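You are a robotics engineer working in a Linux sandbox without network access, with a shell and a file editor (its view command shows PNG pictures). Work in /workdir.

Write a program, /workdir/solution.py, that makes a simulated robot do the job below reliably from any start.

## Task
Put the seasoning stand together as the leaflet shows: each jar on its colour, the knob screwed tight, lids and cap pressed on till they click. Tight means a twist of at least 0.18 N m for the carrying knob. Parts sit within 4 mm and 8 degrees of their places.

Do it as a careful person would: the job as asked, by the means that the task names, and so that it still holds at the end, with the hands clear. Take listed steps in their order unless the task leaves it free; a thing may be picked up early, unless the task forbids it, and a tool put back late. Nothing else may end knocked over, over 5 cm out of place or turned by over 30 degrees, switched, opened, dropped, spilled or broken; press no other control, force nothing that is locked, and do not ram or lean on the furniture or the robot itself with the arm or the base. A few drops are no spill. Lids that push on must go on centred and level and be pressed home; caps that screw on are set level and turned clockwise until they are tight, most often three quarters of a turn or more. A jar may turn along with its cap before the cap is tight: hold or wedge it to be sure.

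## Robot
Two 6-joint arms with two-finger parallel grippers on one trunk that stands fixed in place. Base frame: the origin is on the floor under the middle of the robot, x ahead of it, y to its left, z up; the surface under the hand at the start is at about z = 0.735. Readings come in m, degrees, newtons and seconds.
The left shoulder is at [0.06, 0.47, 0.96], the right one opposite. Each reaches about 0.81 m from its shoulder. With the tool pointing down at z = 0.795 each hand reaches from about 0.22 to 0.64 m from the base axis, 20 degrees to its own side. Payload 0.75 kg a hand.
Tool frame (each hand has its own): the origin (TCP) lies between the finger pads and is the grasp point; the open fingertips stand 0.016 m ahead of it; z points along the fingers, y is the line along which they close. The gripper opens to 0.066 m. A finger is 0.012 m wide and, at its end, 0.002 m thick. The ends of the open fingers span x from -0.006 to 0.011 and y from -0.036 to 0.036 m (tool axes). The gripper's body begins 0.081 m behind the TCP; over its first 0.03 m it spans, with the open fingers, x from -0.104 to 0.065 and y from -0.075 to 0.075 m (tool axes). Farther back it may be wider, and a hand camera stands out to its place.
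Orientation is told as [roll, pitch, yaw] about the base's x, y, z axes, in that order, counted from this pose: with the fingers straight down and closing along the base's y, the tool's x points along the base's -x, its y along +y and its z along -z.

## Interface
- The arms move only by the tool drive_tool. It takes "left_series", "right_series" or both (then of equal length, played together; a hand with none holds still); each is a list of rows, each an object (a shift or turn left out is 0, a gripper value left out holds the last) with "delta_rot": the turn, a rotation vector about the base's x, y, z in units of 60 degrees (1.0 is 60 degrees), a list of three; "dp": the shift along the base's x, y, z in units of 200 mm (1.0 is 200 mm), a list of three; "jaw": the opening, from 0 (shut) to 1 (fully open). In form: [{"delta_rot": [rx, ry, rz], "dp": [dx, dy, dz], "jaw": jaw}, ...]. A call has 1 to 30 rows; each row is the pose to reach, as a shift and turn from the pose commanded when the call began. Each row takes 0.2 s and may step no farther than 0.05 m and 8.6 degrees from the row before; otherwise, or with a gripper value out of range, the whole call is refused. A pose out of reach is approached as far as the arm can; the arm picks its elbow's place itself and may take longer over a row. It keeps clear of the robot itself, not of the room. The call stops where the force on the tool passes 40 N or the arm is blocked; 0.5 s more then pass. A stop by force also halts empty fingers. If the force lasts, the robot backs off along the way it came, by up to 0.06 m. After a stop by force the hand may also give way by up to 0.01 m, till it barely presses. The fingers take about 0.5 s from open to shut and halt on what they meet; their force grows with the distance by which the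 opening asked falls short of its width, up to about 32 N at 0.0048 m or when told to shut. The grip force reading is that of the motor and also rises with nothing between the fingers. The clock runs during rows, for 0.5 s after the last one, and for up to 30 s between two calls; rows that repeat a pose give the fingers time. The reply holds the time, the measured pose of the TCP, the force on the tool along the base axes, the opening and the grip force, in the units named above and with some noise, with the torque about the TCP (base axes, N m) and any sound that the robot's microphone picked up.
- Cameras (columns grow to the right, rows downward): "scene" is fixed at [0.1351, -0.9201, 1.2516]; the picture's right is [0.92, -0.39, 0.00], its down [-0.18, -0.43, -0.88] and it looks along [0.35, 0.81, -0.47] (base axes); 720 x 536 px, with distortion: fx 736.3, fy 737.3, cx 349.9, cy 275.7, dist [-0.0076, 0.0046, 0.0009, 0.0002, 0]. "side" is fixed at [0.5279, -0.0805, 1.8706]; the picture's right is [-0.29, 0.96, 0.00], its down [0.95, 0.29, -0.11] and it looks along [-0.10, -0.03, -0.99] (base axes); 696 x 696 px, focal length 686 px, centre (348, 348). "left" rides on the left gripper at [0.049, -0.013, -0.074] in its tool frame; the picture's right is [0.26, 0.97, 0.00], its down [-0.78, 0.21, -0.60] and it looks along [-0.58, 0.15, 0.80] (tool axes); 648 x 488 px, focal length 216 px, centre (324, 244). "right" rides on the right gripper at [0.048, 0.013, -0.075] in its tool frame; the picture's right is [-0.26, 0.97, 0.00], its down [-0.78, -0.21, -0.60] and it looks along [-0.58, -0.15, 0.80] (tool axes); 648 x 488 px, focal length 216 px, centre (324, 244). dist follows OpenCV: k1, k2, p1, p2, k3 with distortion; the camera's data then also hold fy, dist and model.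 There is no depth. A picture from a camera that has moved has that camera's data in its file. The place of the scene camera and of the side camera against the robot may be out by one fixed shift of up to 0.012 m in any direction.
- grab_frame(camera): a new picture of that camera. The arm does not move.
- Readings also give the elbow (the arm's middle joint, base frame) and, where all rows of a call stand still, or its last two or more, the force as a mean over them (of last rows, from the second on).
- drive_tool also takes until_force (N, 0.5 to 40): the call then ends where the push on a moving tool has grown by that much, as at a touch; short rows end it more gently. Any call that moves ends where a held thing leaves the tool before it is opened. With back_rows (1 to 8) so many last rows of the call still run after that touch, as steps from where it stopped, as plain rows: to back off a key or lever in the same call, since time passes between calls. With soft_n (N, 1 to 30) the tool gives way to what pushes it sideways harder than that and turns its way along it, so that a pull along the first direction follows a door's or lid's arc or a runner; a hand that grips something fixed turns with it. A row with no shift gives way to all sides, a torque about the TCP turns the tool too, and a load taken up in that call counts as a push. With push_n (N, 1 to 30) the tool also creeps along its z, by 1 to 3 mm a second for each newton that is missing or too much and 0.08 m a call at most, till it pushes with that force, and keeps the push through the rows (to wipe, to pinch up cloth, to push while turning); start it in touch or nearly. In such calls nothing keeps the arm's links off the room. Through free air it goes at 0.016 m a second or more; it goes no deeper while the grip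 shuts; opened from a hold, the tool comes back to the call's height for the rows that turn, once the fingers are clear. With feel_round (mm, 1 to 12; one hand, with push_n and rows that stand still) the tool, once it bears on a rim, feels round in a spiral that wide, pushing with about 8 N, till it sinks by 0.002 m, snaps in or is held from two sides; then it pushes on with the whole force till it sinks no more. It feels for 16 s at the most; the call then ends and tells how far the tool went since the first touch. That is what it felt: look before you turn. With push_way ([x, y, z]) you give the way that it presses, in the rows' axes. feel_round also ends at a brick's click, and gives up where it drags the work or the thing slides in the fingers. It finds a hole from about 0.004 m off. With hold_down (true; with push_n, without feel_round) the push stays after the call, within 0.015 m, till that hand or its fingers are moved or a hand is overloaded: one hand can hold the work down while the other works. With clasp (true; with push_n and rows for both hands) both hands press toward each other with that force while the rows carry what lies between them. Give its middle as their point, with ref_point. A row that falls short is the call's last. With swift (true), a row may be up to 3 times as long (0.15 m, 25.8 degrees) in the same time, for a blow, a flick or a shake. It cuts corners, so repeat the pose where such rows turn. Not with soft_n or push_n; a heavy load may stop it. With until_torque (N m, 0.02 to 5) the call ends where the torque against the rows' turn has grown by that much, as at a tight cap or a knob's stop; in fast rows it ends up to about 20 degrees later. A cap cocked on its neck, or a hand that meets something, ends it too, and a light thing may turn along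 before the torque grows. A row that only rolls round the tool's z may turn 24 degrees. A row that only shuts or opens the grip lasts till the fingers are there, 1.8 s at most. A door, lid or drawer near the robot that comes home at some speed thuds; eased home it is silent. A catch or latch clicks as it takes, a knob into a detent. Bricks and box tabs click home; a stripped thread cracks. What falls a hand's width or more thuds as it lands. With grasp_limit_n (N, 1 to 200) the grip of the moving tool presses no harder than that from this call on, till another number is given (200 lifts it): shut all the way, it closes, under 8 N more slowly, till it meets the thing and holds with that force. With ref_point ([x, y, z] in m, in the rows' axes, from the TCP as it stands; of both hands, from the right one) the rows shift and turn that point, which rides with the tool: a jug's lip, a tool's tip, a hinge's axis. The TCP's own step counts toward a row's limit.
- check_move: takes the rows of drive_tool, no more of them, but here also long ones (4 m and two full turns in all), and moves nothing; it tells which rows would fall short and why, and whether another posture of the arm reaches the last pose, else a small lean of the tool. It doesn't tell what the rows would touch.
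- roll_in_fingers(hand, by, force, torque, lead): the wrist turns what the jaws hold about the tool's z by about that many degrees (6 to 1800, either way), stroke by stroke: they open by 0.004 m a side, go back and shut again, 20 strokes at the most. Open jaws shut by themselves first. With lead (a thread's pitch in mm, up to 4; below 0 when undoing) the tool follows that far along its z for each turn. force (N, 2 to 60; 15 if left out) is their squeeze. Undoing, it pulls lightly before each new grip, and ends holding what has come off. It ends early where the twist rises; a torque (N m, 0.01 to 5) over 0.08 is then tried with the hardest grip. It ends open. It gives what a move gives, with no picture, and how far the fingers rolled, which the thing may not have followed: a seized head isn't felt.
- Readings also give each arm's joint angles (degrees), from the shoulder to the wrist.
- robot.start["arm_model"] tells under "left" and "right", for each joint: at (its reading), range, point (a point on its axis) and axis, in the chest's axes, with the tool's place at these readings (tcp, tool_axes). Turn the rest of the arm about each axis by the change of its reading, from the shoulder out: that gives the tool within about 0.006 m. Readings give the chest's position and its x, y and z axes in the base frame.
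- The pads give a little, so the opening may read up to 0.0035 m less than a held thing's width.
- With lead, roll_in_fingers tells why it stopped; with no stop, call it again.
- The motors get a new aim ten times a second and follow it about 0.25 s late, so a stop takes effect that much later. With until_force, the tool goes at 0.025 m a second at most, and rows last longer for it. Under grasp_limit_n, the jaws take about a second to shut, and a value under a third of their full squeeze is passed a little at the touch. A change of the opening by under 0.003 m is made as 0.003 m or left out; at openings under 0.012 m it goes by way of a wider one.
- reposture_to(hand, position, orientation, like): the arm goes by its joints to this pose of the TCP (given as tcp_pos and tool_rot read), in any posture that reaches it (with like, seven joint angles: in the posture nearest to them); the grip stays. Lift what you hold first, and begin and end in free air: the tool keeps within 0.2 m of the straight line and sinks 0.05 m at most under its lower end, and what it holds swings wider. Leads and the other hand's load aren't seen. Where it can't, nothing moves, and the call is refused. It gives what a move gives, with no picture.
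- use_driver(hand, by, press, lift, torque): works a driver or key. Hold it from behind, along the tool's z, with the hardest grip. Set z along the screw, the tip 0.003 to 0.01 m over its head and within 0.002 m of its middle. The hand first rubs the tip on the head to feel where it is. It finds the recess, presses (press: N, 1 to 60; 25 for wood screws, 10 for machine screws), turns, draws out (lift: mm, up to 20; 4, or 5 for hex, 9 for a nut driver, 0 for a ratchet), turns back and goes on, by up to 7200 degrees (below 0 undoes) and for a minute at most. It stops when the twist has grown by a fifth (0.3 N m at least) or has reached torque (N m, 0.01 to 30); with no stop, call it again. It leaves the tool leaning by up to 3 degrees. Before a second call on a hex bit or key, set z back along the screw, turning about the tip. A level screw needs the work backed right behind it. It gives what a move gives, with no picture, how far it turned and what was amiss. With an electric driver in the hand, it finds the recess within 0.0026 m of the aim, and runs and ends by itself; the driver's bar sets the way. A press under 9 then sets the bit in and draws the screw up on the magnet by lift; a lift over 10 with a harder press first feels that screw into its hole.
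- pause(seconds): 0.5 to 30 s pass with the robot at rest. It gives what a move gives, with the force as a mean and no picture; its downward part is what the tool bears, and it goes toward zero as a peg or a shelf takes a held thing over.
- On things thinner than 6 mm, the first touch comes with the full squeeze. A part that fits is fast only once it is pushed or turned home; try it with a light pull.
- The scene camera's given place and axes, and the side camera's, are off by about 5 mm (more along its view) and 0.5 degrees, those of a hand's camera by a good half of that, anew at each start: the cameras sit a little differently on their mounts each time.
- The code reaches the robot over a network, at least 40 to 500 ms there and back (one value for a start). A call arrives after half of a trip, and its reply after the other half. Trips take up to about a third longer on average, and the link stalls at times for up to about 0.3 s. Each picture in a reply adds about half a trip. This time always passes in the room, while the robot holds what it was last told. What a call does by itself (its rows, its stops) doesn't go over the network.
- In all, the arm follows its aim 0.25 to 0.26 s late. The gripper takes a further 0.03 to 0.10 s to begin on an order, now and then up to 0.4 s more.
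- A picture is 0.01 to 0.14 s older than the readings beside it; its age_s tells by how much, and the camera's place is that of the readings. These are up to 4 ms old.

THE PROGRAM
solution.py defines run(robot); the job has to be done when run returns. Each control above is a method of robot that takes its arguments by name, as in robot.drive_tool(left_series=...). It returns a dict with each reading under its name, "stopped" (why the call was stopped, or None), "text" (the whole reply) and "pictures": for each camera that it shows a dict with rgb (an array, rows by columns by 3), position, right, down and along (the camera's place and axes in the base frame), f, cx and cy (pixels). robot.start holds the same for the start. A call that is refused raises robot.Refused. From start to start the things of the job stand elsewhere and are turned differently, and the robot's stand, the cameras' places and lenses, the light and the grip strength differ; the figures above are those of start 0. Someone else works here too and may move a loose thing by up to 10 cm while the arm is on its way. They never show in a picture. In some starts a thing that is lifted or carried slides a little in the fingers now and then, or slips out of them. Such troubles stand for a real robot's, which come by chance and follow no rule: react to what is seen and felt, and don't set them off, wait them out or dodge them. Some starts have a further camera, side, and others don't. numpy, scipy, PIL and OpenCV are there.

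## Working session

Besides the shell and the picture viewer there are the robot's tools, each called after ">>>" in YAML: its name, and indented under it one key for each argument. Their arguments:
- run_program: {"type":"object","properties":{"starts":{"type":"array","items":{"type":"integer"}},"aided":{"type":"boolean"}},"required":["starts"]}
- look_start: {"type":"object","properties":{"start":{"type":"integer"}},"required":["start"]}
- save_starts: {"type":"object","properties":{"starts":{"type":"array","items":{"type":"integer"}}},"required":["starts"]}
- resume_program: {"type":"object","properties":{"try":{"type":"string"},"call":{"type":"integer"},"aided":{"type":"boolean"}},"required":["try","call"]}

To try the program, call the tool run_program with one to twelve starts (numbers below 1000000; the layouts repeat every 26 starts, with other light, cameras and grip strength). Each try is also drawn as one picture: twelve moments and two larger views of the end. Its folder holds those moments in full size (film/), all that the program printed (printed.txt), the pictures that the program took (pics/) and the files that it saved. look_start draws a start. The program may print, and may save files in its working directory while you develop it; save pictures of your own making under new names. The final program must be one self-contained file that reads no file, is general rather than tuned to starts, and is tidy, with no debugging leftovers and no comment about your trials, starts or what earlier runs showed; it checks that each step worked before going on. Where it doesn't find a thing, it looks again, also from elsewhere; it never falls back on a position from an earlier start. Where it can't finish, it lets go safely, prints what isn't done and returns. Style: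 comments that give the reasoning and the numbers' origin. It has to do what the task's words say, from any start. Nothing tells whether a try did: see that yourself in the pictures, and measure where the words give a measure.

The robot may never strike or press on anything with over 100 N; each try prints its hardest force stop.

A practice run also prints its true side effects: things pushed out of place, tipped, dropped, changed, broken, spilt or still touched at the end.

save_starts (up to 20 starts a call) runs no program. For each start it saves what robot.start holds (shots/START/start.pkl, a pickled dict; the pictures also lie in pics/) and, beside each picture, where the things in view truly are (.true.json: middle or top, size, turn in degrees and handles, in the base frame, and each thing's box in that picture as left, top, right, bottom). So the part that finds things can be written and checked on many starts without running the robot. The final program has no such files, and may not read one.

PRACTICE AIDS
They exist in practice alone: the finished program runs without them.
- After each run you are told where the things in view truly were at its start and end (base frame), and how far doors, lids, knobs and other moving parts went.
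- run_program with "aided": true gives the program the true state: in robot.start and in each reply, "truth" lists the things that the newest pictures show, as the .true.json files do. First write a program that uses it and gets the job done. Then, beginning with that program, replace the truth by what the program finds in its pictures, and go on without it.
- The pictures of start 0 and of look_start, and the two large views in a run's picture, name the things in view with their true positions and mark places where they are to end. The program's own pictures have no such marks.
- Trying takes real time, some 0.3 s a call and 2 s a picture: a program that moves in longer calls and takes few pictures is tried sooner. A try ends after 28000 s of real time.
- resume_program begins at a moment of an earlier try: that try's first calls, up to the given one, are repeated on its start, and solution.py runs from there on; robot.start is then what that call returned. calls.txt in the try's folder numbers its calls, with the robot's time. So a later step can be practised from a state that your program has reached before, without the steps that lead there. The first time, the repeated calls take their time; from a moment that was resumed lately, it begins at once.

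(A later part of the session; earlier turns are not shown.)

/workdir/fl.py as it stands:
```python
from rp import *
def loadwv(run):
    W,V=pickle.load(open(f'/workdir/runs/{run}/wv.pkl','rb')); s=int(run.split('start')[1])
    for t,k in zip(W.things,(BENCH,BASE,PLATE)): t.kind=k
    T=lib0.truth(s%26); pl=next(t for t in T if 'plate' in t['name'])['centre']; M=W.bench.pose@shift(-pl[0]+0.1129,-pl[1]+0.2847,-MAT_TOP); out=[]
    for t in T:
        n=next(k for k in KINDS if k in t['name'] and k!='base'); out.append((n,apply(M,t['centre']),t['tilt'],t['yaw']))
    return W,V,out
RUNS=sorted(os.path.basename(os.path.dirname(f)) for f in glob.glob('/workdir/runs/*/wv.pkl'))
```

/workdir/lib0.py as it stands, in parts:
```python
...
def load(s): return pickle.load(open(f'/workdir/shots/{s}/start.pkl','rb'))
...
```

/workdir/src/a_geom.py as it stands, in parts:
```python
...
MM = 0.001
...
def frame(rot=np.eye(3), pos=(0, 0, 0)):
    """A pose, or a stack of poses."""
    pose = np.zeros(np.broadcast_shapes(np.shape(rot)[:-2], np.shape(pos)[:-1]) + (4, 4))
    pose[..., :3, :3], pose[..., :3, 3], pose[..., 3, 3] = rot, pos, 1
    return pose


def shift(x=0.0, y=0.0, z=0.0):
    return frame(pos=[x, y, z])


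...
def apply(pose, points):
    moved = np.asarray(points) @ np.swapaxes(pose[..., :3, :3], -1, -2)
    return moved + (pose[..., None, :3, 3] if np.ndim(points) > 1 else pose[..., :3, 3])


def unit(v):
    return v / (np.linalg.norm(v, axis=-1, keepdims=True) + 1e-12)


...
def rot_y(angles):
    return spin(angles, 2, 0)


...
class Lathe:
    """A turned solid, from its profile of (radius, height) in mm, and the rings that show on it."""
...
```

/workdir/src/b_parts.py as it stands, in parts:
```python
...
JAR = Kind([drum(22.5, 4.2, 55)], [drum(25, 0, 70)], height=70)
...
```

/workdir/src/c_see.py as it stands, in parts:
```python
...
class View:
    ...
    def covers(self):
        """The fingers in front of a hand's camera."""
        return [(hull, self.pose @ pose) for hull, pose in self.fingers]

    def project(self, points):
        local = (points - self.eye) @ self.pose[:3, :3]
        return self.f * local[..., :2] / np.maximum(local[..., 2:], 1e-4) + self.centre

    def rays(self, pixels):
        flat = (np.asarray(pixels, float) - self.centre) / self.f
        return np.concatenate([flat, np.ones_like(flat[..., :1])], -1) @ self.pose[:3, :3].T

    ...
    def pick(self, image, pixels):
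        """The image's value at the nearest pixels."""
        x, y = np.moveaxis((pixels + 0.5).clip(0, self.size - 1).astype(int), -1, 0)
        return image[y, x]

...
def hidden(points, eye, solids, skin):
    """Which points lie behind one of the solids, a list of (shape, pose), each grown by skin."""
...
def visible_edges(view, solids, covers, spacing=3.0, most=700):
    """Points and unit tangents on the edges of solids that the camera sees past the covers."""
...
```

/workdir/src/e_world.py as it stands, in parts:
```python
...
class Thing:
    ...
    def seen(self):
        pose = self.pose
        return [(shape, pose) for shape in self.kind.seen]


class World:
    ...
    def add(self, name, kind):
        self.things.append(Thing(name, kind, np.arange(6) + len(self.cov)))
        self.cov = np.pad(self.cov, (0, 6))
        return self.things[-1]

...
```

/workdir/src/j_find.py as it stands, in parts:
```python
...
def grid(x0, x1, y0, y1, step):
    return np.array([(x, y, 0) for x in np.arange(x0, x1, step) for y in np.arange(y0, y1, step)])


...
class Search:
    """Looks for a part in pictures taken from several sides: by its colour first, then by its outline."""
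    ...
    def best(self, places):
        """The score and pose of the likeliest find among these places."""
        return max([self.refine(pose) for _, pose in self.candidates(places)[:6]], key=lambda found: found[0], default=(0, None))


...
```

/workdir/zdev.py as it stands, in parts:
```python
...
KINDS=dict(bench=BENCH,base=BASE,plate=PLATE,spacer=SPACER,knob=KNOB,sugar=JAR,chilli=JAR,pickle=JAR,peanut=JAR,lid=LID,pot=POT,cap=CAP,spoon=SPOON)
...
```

```bash
cd /workdir && export OMP_NUM_THREADS=1 OPENBLAS_NUM_THREADS=1 && cat > t6.py <<'E'
from fl import *
G=Lathe([(25,55),(25,58),(23.7,60),(23.7,70)],[(23.7,70)])
def stat(v,P):
    pts,tan=visible_edges(v,[(G,P)],[(JAR.seen[0],P)]+v.covers(),spacing=1.5)
    if len(pts)<5: return np.zeros((0,2))
    px=v.project(pts); n=unit(v.project(pts+1e-4*tan)-px)[:,::-1]*[1,-1]
    a,b=px+2.5*n,px-2.5*n
    def ins(u):
        far=v.eye+v.rays(u); return hidden(far,v.eye,[(JAR.solid[0],P)],-0.8*MM),hidden(far,v.eye,[(JAR.seen[0],P)],1*MM)
    (ia,ca),(ib,cb)=ins(a),ins(b); sg=(ia*1.0-ib)*~ca*~cb
    L=np.log(v.smooth+4); d=(v.pick(L,a)-v.pick(L,b))*sg[:,None]
    return np.c_[-d[:,0],d[:,2]-d[:,0]][sg!=0]
for r in RUNS:
    W,V,T=loadwv(r)
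    for n,c,tilt,yaw in T:
        if KINDS[n] is JAR and tilt>80:
            th=W.add(n,JAR); S=Search(W,V,th); sc,p=S.best(grid(c[0]-0.03,c[0]+0.03,c[1]-0.03,c[1]+0.03,4*MM))
            line='%s %s '%(r[-2:],n)
            for P in sorted((p,p@shift(0,0,59.2*MM)@frame(rot_y(np.pi))),key=lambda P:np.linalg.norm(apply(P,JAR.middle)-c)):
                d=np.vstack([stat(v,P) for v in V]); line+='| n%d dark %.3f grey %.3f '%(len(d),*np.median(d,0))
            print(line,flush=True)
E
python t6.py
```

```text
54 sugar | n13 dark 0.207 grey 0.007 | n132 dark -0.026 grey 0.012 
56 sugar | n143 dark 0.042 grey 0.016 | n119 dark 0.051 grey 0.008 
58 peanut | n91 dark 0.071 grey -0.000 | n194 dark 0.013 grey -0.005 
66 chilli | n120 dark 0.066 grey 0.036 | n178 dark -0.010 grey 0.001 
67 chilli | n58 dark 0.261 grey -0.031 | n120 dark -0.014 grey 0.009 
67 sugar | n73 dark 0.219 grey -0.005 | n122 dark -0.054 grey -0.001 
68 sugar | n145 dark 0.164 grey 0.003 | n126 dark 0.027 grey -0.002 
69 chilli | n20 dark 0.386 grey -0.048 | n161 dark 0.033 grey -0.030 
75 sugar | n52 dark 0.053 grey 0.044 | n125 dark 0.062 grey -0.007 
```

```bash
cd /workdir && cat x3.py x4.py; echo; head -c 5000 runs/012_start1/printed.txt; echo; cat runs/013_start1/printed.txt | cut -c1-220 | head -70
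```

```text
def main(R):
    W=begin(R); B=W.base
    stud=[(B,mm(0,0,STUD_TOP))]
    job(W,named(W,'spacer'),Spot(B,shift(*mm(0,0,BASE_TOP+2)),stud),2*MM)
    job(W,named(W,'plate'),Spot(B,shift(*mm(0,0,PLATE_FOOT)),stud))
    save(W,'plate')
    t=named(W,'knob'); c=job(W,t,Spot(B,shift(*mm(0,0,PLATE_TOP)),stud),release=False); a=c.arm
    c.enter(*stud[0]); c.lower(apply(B.pose,mm(0,0,59.5))); c.look(0.7*MM); print(rel(W,t),a.force)
    save(W,'knob')
    T0=inverse(t.place)
    def at(ang,z): return B.pose@shift(0,0,z)@frame(rot_z(ang))@c.spin@T0
    def sweep(a0,a1,z0,z1,**kw):
        n=int(abs(a1-a0)/(6*DEG))+1
        return a.follow(a.joints_for(np.array([at(u,z) for u,z in zip(np.linspace(a0,a1,n+1)[1:],np.linspace(z0,z1,n+1)[1:])])),**kw)
    S=40*DEG; ang=0
    for k in range(8):
        z=(inverse(B.pose)@t.pose)[2,3]
        st=sweep(ang,-S,z,z-0.5*MM,touching=True,until_torque=0.25); m=a.reply[a.side+'_moment']
        c.look(0.5*MM); print(k,R.n,rel(W,t),'M',m,'F',a.force,'|',rel(W,W.plate),'|',rel(W,B))
        pose=t.pose; ang=wrap(turn_of((inverse(at(0,0))@a.true_pose())[:3,:3])@T0[:3,:3].T[:,2]); z=(inverse(B.pose)@pose)[2,3]
        a.grip(0.046); W.put(t,pose,spread(0.5*MM,0.5*DEG)); a.held=None
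        if st: break
        sweep(ang,S,z,z); ang=S; settle(a,at(S,z),within=1.0*MM,tries=3)
        a.grip(0); W.put(t,t.pose@frame(rot_z(0)),spread(0.5*MM,0.5*DEG),a); a.held=t
    if a.held: a.grip(0.046); W.put(t,t.pose,spread(0.5*MM,0.5*DEG)); a.held=None
    glide(a,a.true_pose()@shift(0,0,-BACK_OFF)); W.jostle(MM); W.doubt(W.plate,spread(0.3*MM,[0,0,1*DEG])); check(W,a,t); print(rel(W,t),'|',rel(W,W.plate),'|',rel(W,B)); print(a.play/[DEG,1])
    save(W,'screwed')
def main(R):
    x=R.start['right_tcp_pos'][1]; s=1 if R.start['t']<210 else 9
    W=restore(R,'/workdir/runs/011_start%d/screwed.state'%s); B=W.base; t=named(W,'knob'); w=Wrench(W,t); a=w.arm
    print(a.side,w.low/DEG,w.high/DEG,np.arcsin(-w.grip.pose[2,0])/DEG)
    a.opening=w.OPENING
    free_move(W,a,w.tool(w.high)@shift(0,0,-BACK_OFF)); check(W,a,t); glide(a,w.tool(w.high)); tq=[0.2,0.25,0.3,0.4,0.5,0.7]; was=0
    for k in range(30):
        settle(a,w.tool(w.high),within=1.0*MM,tries=3); a.grip(0); m0=a.reply[a.side+'_moment']
        z=(inverse(B.pose)@t.pose)[2,3]; near=z<55.6*MM
        st=w.sweep(w.high,w.low,(2.5 if near else 6)*DEG,1*MM,touching=True,until_torque=tq[0]); m=a.reply[a.side+'_moment']; f=a.force; ang=w.angle()
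        a.grip(w.OPENING); W.jostle(1*MM); W.doubt(W.plate,spread(0.1*MM,[0,0,(1 if near else 0.2)*DEG]))
        W.put(t,shift(*B.pose[:2,3],t.pose[2,3]-(w.high-ang)/(2*np.pi)*1.25*MM),spread([0.7*MM,0.7*MM,0.15*MM],[0.3*DEG,0.3*DEG,0]))
        check(W,a,t); print(k,R.n,'went %d'%((w.high-ang)/DEG),'z %.1f'%((t.pose[2,3]-B.pose[2,3])/MM),'Mz',m0[2],m[2],'F',f,'|',rel(W,W.plate)[-8:],'|',rel(W,B))
        if st:
            if not was: save(W,'first'); was=1
            tq.pop(0)
            if not tq: break
        w.sweep(ang,w.high,6*DEG)
    glide(a,a.true_pose()@shift(0,0,-BACK_OFF)); check(W,a,t)

right -10.0 100.0 20.000000000000007
0 148 went 109 z 57.9 Mz -0.02 0.12 F [-10.  -13.1  -0.4] |  yaw 0.4 | base foot [3.9 3.1 0. ] tilt [0. 0.] yaw -2.0
1 154 went 109 z 57.5 Mz 0.07 0.1 F [ -8.7 -12.2   1. ] |  yaw 0.4 | base foot [3.4 3.2 0. ] tilt [0. 0.] yaw -1.9
2 160 went 109 z 57.2 Mz -0.02 0.11 F [-6.8 -9.4  0.8] |  yaw 0.4 | base foot [3.7 3.2 0. ] tilt [0. 0.] yaw -1.7
3 165 went 109 z 56.8 Mz -0.06 0.12 F [-10.1 -12.7   0.4] |  yaw 0.4 | base foot [4.  3.6 0. ] tilt [0. 0.] yaw -1.7
4 170 went 109 z 56.5 Mz -0.08 0.13 F [-10.1 -13.2  -0.8] |  yaw 0.4 | base foot [4.2 3.8 0. ] tilt [0. 0.] yaw -1.8
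5 175 went 109 z 56.1 Mz 0.01 0.1 F [ -9.4 -13.9  -0.8] |  yaw 0.4 | base foot [3.7 3.5 0. ] tilt [0. 0.] yaw -2.2
6 180 went 109 z 55.8 Mz -0.09 0.13 F [ -9.9 -12.8  -0.1] |  yaw 0.4 | base foot [5.1 4.3 0. ] tilt [0. 0.] yaw -1.8
7 185 went 109 z 55.4 Mz -0.03 0.11 F [ -9.2 -12.3  -0.3] |  yaw 0.4 | base foot [4.4 3.7 0. ] tilt [0. 0.] yaw -2.3
8 191 went 109 z 55.1 Mz 0.05 0.14 F [ -9.9 -13.5  -2. ] |  yaw 0.3 | base foot [4.2 3.  0. ] tilt [0. 0.] yaw -2.8
9 197 went 109 z 54.8 Mz 0.08 0.13 F [ -9.5 -11.6  -2.2] |  yaw 0.4 | base foot [4.4 2.8 0. ] tilt [0. 0.] yaw -3.1
10 205 went 109 z 54.5 Mz -0.02 0.14 F [-11.  -13.9   0.3] |  yaw 0.3 | base foot [4.6 2.8 0. ] tilt [0. 0.] yaw -3.1
11 214 went 109 z 54.1 Mz 0.02 0.15 F [-10.7 -14.    1.6] |  yaw 0.4 | base foot [5.1 2.9 0. ] tilt [0. 0.] yaw -2.9
12 222 went 109 z 53.8 Mz -0.05 0.14 F [ -8.7 -12.4   0.4] |  yaw 0.4 | base foot [4.  2.4 0. ] tilt [0. 0.] yaw -2.7
13 228 went 109 z 53.5 Mz 0.02 0.12 F [-10.3 -14.3  -0.2] |  yaw 0.3 | base foot [3.6 2.2 0. ] tilt [0. 0.] yaw -2.6
   [231] STOP stopped in row 19 (right hand): the torque grew by the amount asked; the commanded pose is now the measured one
14 233 went 40 z 53.7 Mz 0.0 -0.31 F [-5.6 -4.8 -1.7] | yaw -3.0 | base foot [-0.3  2.1  0. ] tilt [0. 0.] yaw -5.6
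== saved first at call 233
   [238] STOP stopped in row 5 (right hand): the torque grew by the amount asked; the commanded pose is now the measured one
15 240 went 8 z 53.8 Mz 0.09 -0.18 F [-9.1 -7.   0.4] | yaw -0.2 | base foot [-2.8  1.9  0. ] tilt [0. 0.] yaw -9.4
   [245] STOP stopped in row 4 (right hand): the torque grew by the amount asked; the commanded pose is now the measured one
16 247 went 6 z 53.8 Mz -0.08 -0.15 F [-7.8 -6.1  0.2] | yaw -0.0 | base foot [-4.   2.4  0. ] tilt [0. 0.] yaw -10.6
17 254 went 108 z 53.4 Mz 0.05 0.46 F [-6.7 -8.2 -0.2] | yaw -0.0 | base foot [-4.   2.5  0. ] tilt [0. 0.] yaw -10.6
18 261 went 108 z 53.5 Mz 0.0 0.5 F [ -8.9 -12.9   1.1] | yaw -0.0 | base foot [-4.   2.5  0. ] tilt [0. 0.] yaw -10.6
   [267] STOP stopped in row 7 (right hand): the torque grew by the amount asked; the commanded pose is now the measured one
19 269 went 14 z 54.2 Mz -0.11 -0.26 F [-6.1 -4.4  0. ] | yaw -0.0 | base foot [-4.   2.5  0. ] tilt [0. 0.] yaw -10.6
   [275] STOP stopped in row 30 (right hand): the held thing left the tool; the commanded pose is now the measured one
Traceback (most recent call last):
  File "solution.py", line 1358, in run
    try: main(R)
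         ~~~~^^^
  File "solution.py", line 1389, in main
    check(W,a,t); print(k,R.n,'went %d'%((w.high-ang)/DEG),'z %.1f'%((t.pose[2,3]-B.pose[2,3])/MM),'Mz',m0[2],m[2],'F',f,'|',rel(W,W.plate)[-8:],'|',rel(W,B))
    ~~~~~^^^^^^^
  File "solution.py", line 1148, in check
    raise Missed(f"the {thing.name} isn't seen where it was")
<run_path>.Missed: the knob isn't seen where it was

calls 277 real 783 cpu 5

   [241] STOP stopped in row 4 (right hand): the torque grew by the amount asked; the commanded pose is now the measured one
   stroke 241 went 8 Mz -0.25 [-5.9 -5.9  1.1] knob foot [ 0.3 -0.5 53.9] tilt [0.2 0.6] | yaw -0.2 | base foot [-0.6  2.4  0. ] tilt [0. 0.] yaw -8.2
   [248] STOP stopped in row 25 (right hand): the torque grew by the amount asked; the commanded pose is now the measured one
   stroke 248 went 67 Mz -0.33 [5.1 6.5 2.9] knob foot [ 0.1 -0.5 53.9] tilt [0.3 0.6] | yaw -0.2 | base foot [-0.9  2.9  0. ] tilt [0. 0.] yaw -9.0
   [253] STOP stopped in row 3 (right hand): the torque grew by the amount asked; the commanded pose is now the measured one
   stroke 253 went 1 Mz -0.41 [-10.4  -8.6  -1.8] knob foot [ 0.1 -0.7 54. ] tilt [0.2 0.6] | yaw -0.1 | base foot [-2.6  1.3  0. ] tilt [0. 0.] yaw -7.6
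== saved knob at call 256
256 peanut: right at[ 0.  0. 58.] pitch 7 q[20. 34. 89. -3. 49.  6.] op 66 cost 4.7 to [335. -60. 735.] z1.0
  held 265 foot [10.3  0.  66.4] axis [ -7.1  -0.3 -82.9] 0.0485
  done 271 peanut foot [-140.   -28.    -9.6] tilt [0.7 0.9] | base foot [-2.   2.3  0. ] tilt [0. 0.] yaw -7.6
271 peanut: left at[ 0.  0. 58.] pitch 28 q[-62.  43.  80.   0.  29.  -4.] op 66 cost 3.0 to [521.  -3. 759.] z1.0
  held 281 foot [30.6  0.4 59.5] axis [-28.4  -0.3 -61.6] 0.0488
   peck 0 300 17 [-1.   0.3  3.4] [-1.   0.9 -3.1] [-1.1 -0.  -2.8] [ 0.1 -1.2]
   peck 0 317 17 [-1.6 -0.   2.8] [-0.9  2.  -6.1] [-0.5  0.4 -6. ] [-1.9  1.3]
  done 321 peanut foot [34.8 54.2  7.5] tilt [0.2 1.2] | base foot [-2.6  3.1  0. ] tilt [0. 0.] yaw -7.5
321 pickle: right at[ 0.  0. 58.] pitch 14 q[ 8. 30. 98.  1. 37. -8.] op 66 cost 2.1 to [ 506. -113.  759.] z1.0
  held 331 foot [17.   0.2 65.5] axis [-14.   -0.2 -76. ] 0.0485
   peck 0 349 16 [-0.2  0.5  3.5] [ 0.5  1.1 -3.7] [ 0.5  0.5 -4. ] [-0.8  1.1]
   peck 0 364 15 [-1.3 -0.9  2.3] [-1.6 -0.9 -0.9] [-2.9 -0.  -0.8] [ 0.5 -0.9]
   peck 1 368 3 [ 0.  -0.   3.8] [ 0.   0.5 -4.7] [-1.5  0.  -4.8] [ 0.4 -0.2]
  done 372 pickle foot [ 33.9 -55.2   9.4] tilt [ 0.5 -1.5] | base foot [-3.4  1.9  0. ] tilt [0. 0.] yaw -7.6
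372 chilli: right at[ 0.  0. 58.] pitch -21 q[34. 33. 97. -1. 71.  4.] op 66 cost 3.3 to [450.   6. 759.] z1.0
  held 382 foot [-17.5  -1.2  63. ] axis [ 17.4   0.5 -72.6] 0.049
   peck 0 402 17 [ 0.5 -5.9  0.5] [ 1.1 -4.2  0.4] [-0.7 -5.   0.8] [ 2.3 -0. ]
   peck 1 420 17 [-2.6 -2.5  0.9] [-1.7  0.4 -0.4] [ 0.3 -1.6  1.3] [ 0.3 -0.1]
   peck 2 438 17 [-1.1  0.5  1.3] [ -9.4   3.4 -21.1] [-10.4   2.7 -20.2] [ 0.1 -0.3]
   peck 0 456 18 [-6.5  2.5 -1. ] [-5.5  3.6 -1.6] [-6.9  3.4 -1.7] [0.6 0.2]
   peck 1 474 17 [-0.8  0.   2.1] [-0.7  2.4  1.2] [-1.8  1.2  1. ] [-0.7  0.9]
   peck 2 492 17 [-0.6  0.3  1.9] [-0.5  1.7  1.6] [-1.   0.8  1.7] [-0.7  1. ]
   peck 3 510 17 [ 12.6 -14.3   1.1] [ 13.2 -12.7   0.4] [ 15.3 -14.1   1.2] [-3.9 -0.3]
   [513] > right hand out of reach, approached as far as the arm can: row 3 (row 3: joint 2 at its end (1 is at the shoulder); short by 0.005 m and 1.0 degrees)
   peck 4 528 17 [-2.9  2.1  2.2] [-2.   4.7  0.5] [1.  1.6 1.5] [-3.9  3.5]
   [538] > right hand out of reach, approached as far as the arm can: row 1 (row 1: joint 2 at its end (1 is at the shoulder); short by 0.009 m and 0.0 degrees)
   peck 5 546 17 [-0.7 -0.9  2.4] [-5.4 -1.   0.7] [-4.4 -1.   2.4] [-1.1  0.8]
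   peck 6 564 17 [ 7.  -2.3  6.4] [ 7.6 -1.4  6.1] [ 5.9 -2.9  5.4] [ 1.8 -0.8]
   peck 7 582 17 [ 3.6 -1.8  5.1] [ 4.  -0.9  5.2] [ 5.4 -2.1  5.1] [-1.2  0.3]
   peck 8 600 17 [-3.3  0.6  5. ] [-2.6  1.7  4.7] [0.6 0.8 5.1] [-3.6 -1.2]
   [613] STOP stopped in row 9 (right hand): the force on the tool passed its limit at 40 N (the readings are from after the stop); the commanded pose is now the measured one
Traceback (most recent call last):
  File "solution.py", line 1400, in run
    try: main(R)
         ~~~~^^^
  File "solution.py", line 1426, in main
    job(W,named(W,n),through(W,WELLS[n],4),4*MM)
    ~~~^^^^^^^^^^^^^^^^^^^^^^^^^^^^^^^^^^^^^^^^^
  File "solution.py", line 1409, in job
    for on,p in m.to.mouths: c.enter(on,p)
                             ~~~~~~~^^^^^^
  File "solution.py", line 1228, in enter
    self.sink(apply(on.pose, point) + aside - 4 * MM * UP)
    ~~~~~~~~~^^^^^^^^^^^^^^^^^^^^^^^^^^^^^^^^^^^^^^^^^^^^^
  File "solution.py", line 1206, in sink
    inch(self.arm, self.tool(foot), self.thing.place[:3, 3], np.array([0.5, 0.5, 1.5]) * MM, 2.5 * MM, touching=True)
    ~~~~^^^^^^^^^^^^^^^^^^^^^^^^^^^^^^^^^^^^^^^^^^^^^^^^^^^^^^^^^^^^^^^^^^^^^^^^^^^^^^^^^^^^^^^^^^^^^^^^^^^^^^^^^^^^^
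  File "solution.py", line 941, in inch
    return arm.follow([arm.q + step * k / count for k in range(1, count + 1)], **options)
           ~~~~~~~~~~^^^^^^^^^^^^^^^^^^^^^^^^^^^^^^^^^^^^^^^^^^^^^^^^^^^^^^^^^^^^^^^^^^^^
  File "solution.py", line 660, in follow
    stopped = self.drive(aims, **options)
  File "solution.py", line 645, in drive
    self.read(self.robot.drive_tool(**{self.side + "_series": rows}, **options))
              ~~~~~~~~~~~~~~~~~~~~~^^^^^^^^^^^^^^^^^^^^^^^^^^^^^^^^^^^^^^^^^^^^
  File "solution.py", line 1341, in call
    out=getattr(s.r,k)(**kw); s.n+=1
Refused: row 1 steps farther than a row can; nothing moved
```

```bash
cd /workdir && python - <<'E'
import pickle,glob
for f in sorted(glob.glob('runs/01[0-4]*/log.pkl')):
    for l in pickle.load(open(f,'rb')):
        if l[3].get('heard') or (l[3].get('stopped') and 'torque' not in l[3]['stopped']): print(f[5:-8],l[0],repr(l[3].get('heard')),l[3].get('stopped'))
print(list(l[3].keys()))
E
ls runs/014_start0; tail -n 30 runs/014_start1/printed.txt | cut -c1-200
```

```text
010_start9 35 None stopped in row 6 (left hand): the force on the tool passed its limit at 48 N (the readings are from after the stop); the commanded pose is now the measured one
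011_start25 70 None stopped in row 4 (right hand): the held thing left the tool; the commanded pose is now the measured one
012_start1 275 None stopped in row 30 (right hand): the held thing left the tool; the commanded pose is now the measured one
013_start1 613 None stopped in row 9 (right hand): the force on the tool passed its limit at 40 N (the readings are from after the stop); the commanded pose is now the measured one
014_start0 55 'snap' None
014_start1 36 'snap' None
014_start20 39 'snap' None
['stopped', 'text', 'taken', 'truth']
calls.txt
film
film.png
hover.state
log.pkl
pics
printed.txt
s0003.jpg
s0005.jpg
s0008.jpg
s0010.jpg
s0013.jpg
s0015.jpg
s0017.jpg
s0020.jpg
s0022.jpg
s0026.jpg
s0029.jpg
s0031.jpg
s0033.jpg
s0036.jpg
s0038.jpg
s0041.jpg
s0042.jpg
s0052.jpg
s0061.jpg
s0065.jpg
solution.py
10 lid 4: right at[ 0.  0. 20.] pitch 7 q[ 3. 53. 61. -2. 58.  3.] op 30 cost 2.0 to [ 364. -262.  809.] z1.0
  held 19 foot [ 7.  -0.4 28.1] axis [ -7.    1.8 -82.8] 0.0145
  24 hover True foot [ 0.1 -0.1 77.8] tilt [-0.  -0.3] F [-2. -1. -1.] lag [-0.1  0.  -0.   0.2  0.1 -0.1]
  25 hover True foot [ 0.1 -0.1 77.7] tilt [-0.  -0.5] F [-2. -1. -1.] lag [-0.1  0.  -0.1  0.2  0.2 -0.1]
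== saved hover at call 25
  26 sink 74 foot [ 1.5  1.  73.3] tilt [-0.  -0.7] F [-2. -1.  3.] lag [ 0.1  0.4  0.1 -0.2  0.4  0.4]
  27 sink 71 foot [ 0.8  1.1 70.2] tilt [ 0.3 -0.6] F [-3. -3.  1.] lag [-0.   0.4  0.  -0.1  0.5  0. ]
  28 sink 68 foot [ 1.   1.3 66.8] tilt [ 0.4 -0.5] F [-1. -1.  2.] lag [-0.   0.3  0.  -0.2  0.6  0.3]
  29 sink 65 foot [ 0.5  0.9 63.4] tilt [ 0.6 -0.4] F [-3. -3.  1.] lag [ 0.   0.3 -0.  -0.2  0.6  0.3]
  30 sink 62 foot [ 1.   0.3 63.3] tilt [ 0.5 -0.2] F [-0. -0.  0.] lag [-0.  -0.   0.   0.1  0.3  0.1]
  31 sink 59 foot [ 2.3  1.2 61.4] tilt [ 0.3 -0.3] F [-5. -4. 10.] lag [ 0.   0.9  0.1  0.2  0.2 -0.1]
  32 sink 56 foot [ 2.5  1.3 61.1] tilt [ 0.3 -0.3] F [-4. -4. 14.] lag [ 0.   1.3  0.   0.2  0.  -0.3]
  33 look foot [ 1.6  1.3 61.2] tilt [ 0.6 -0.6] F [-4. -4. 14.] lag [-0.   1.3 -0.   0.2  0.  -0.4]
    truth chilli jar [ 364. -262.  770.] tilt 0 yaw 75.0
  34 push 3 foot [ 2.1  1.2 61.3] tilt [ 0.6 -0.6] F [-0. -0. 11.] lag [0.1 0.7 0.5 0.1 0.1 0. ]
  35 push 6 foot [ 1.8  0.9 60.9] tilt [ 0.7 -0.7] F [-2. -3. 11.] lag [0.1 1.  0.7 0.2 0.3 0.1]
   [36] > heard: snap
  36 push 10 foot [ 1.4  0.4 60. ] tilt [ 0.8 -0.7] F [-1. -2. 14.] lag [0.2 1.3 0.8 0.2 0.6 0.2]
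  37 push 14 foot [ 1.4  0.5 60. ] tilt [ 0.7 -0.8] F [ 3. -0. 18.] lag [0.2 1.6 1.  0.4 0.8 0.2]
  38 push 18 foot [ 1.3  0.6 59.7] tilt [ 0.8 -1. ] F [ 2. -0. 20.] lag [0.3 1.9 1.2 0.3 1.  0.4]
  39 push 22 foot [ 1.   0.5 58.7] tilt [ 0.9 -0.9] F [ 1. -2. 21.] lag [0.3 2.1 1.4 0.4 1.2 0.4]
  40 push 26 foot [ 0.9  0.4 58.6] tilt [ 1. -1.] F [ 4.  1. 26.] lag [ 0.3  2.4  1.7  0.6  1.3 -0.2]
  41 push 30 foot [ 0.8  0.4 58.6] tilt [ 1.  -1.1] F [ 6.  2. 28.] lag [ 0.4  2.7  1.9  0.5  1.4 -0.1]
  42 look foot [ 1.   0.8 60.2] tilt [ 0.2 -2.3] F [ 6.  2. 28.] lag [ 0.4  2.8  1.9  0.5  1.4 -0.1]
  43 relax foot [ 2.1  1.2 60.4] tilt [-0.1 -2.4] F [-3. -2.  2.] lag [ 0.   0.   0.   0.1  0.3 -0.1]
  46 free foot [ 1.5  1.1 60. ] tilt [ 0.9 -1.9] F [-1. -0. -5.] lag [ 0.3 -0.5 -0.5 -0.2  0.4  0. ]
[('chilli jar', [0.365, -0.261, 0.77], [0.735, 0.805], 0), ('jar lid', [0.365, -0.261, 0.81], [0.797, 0.822], 0)]
calls 46 real 80 cpu 2
```

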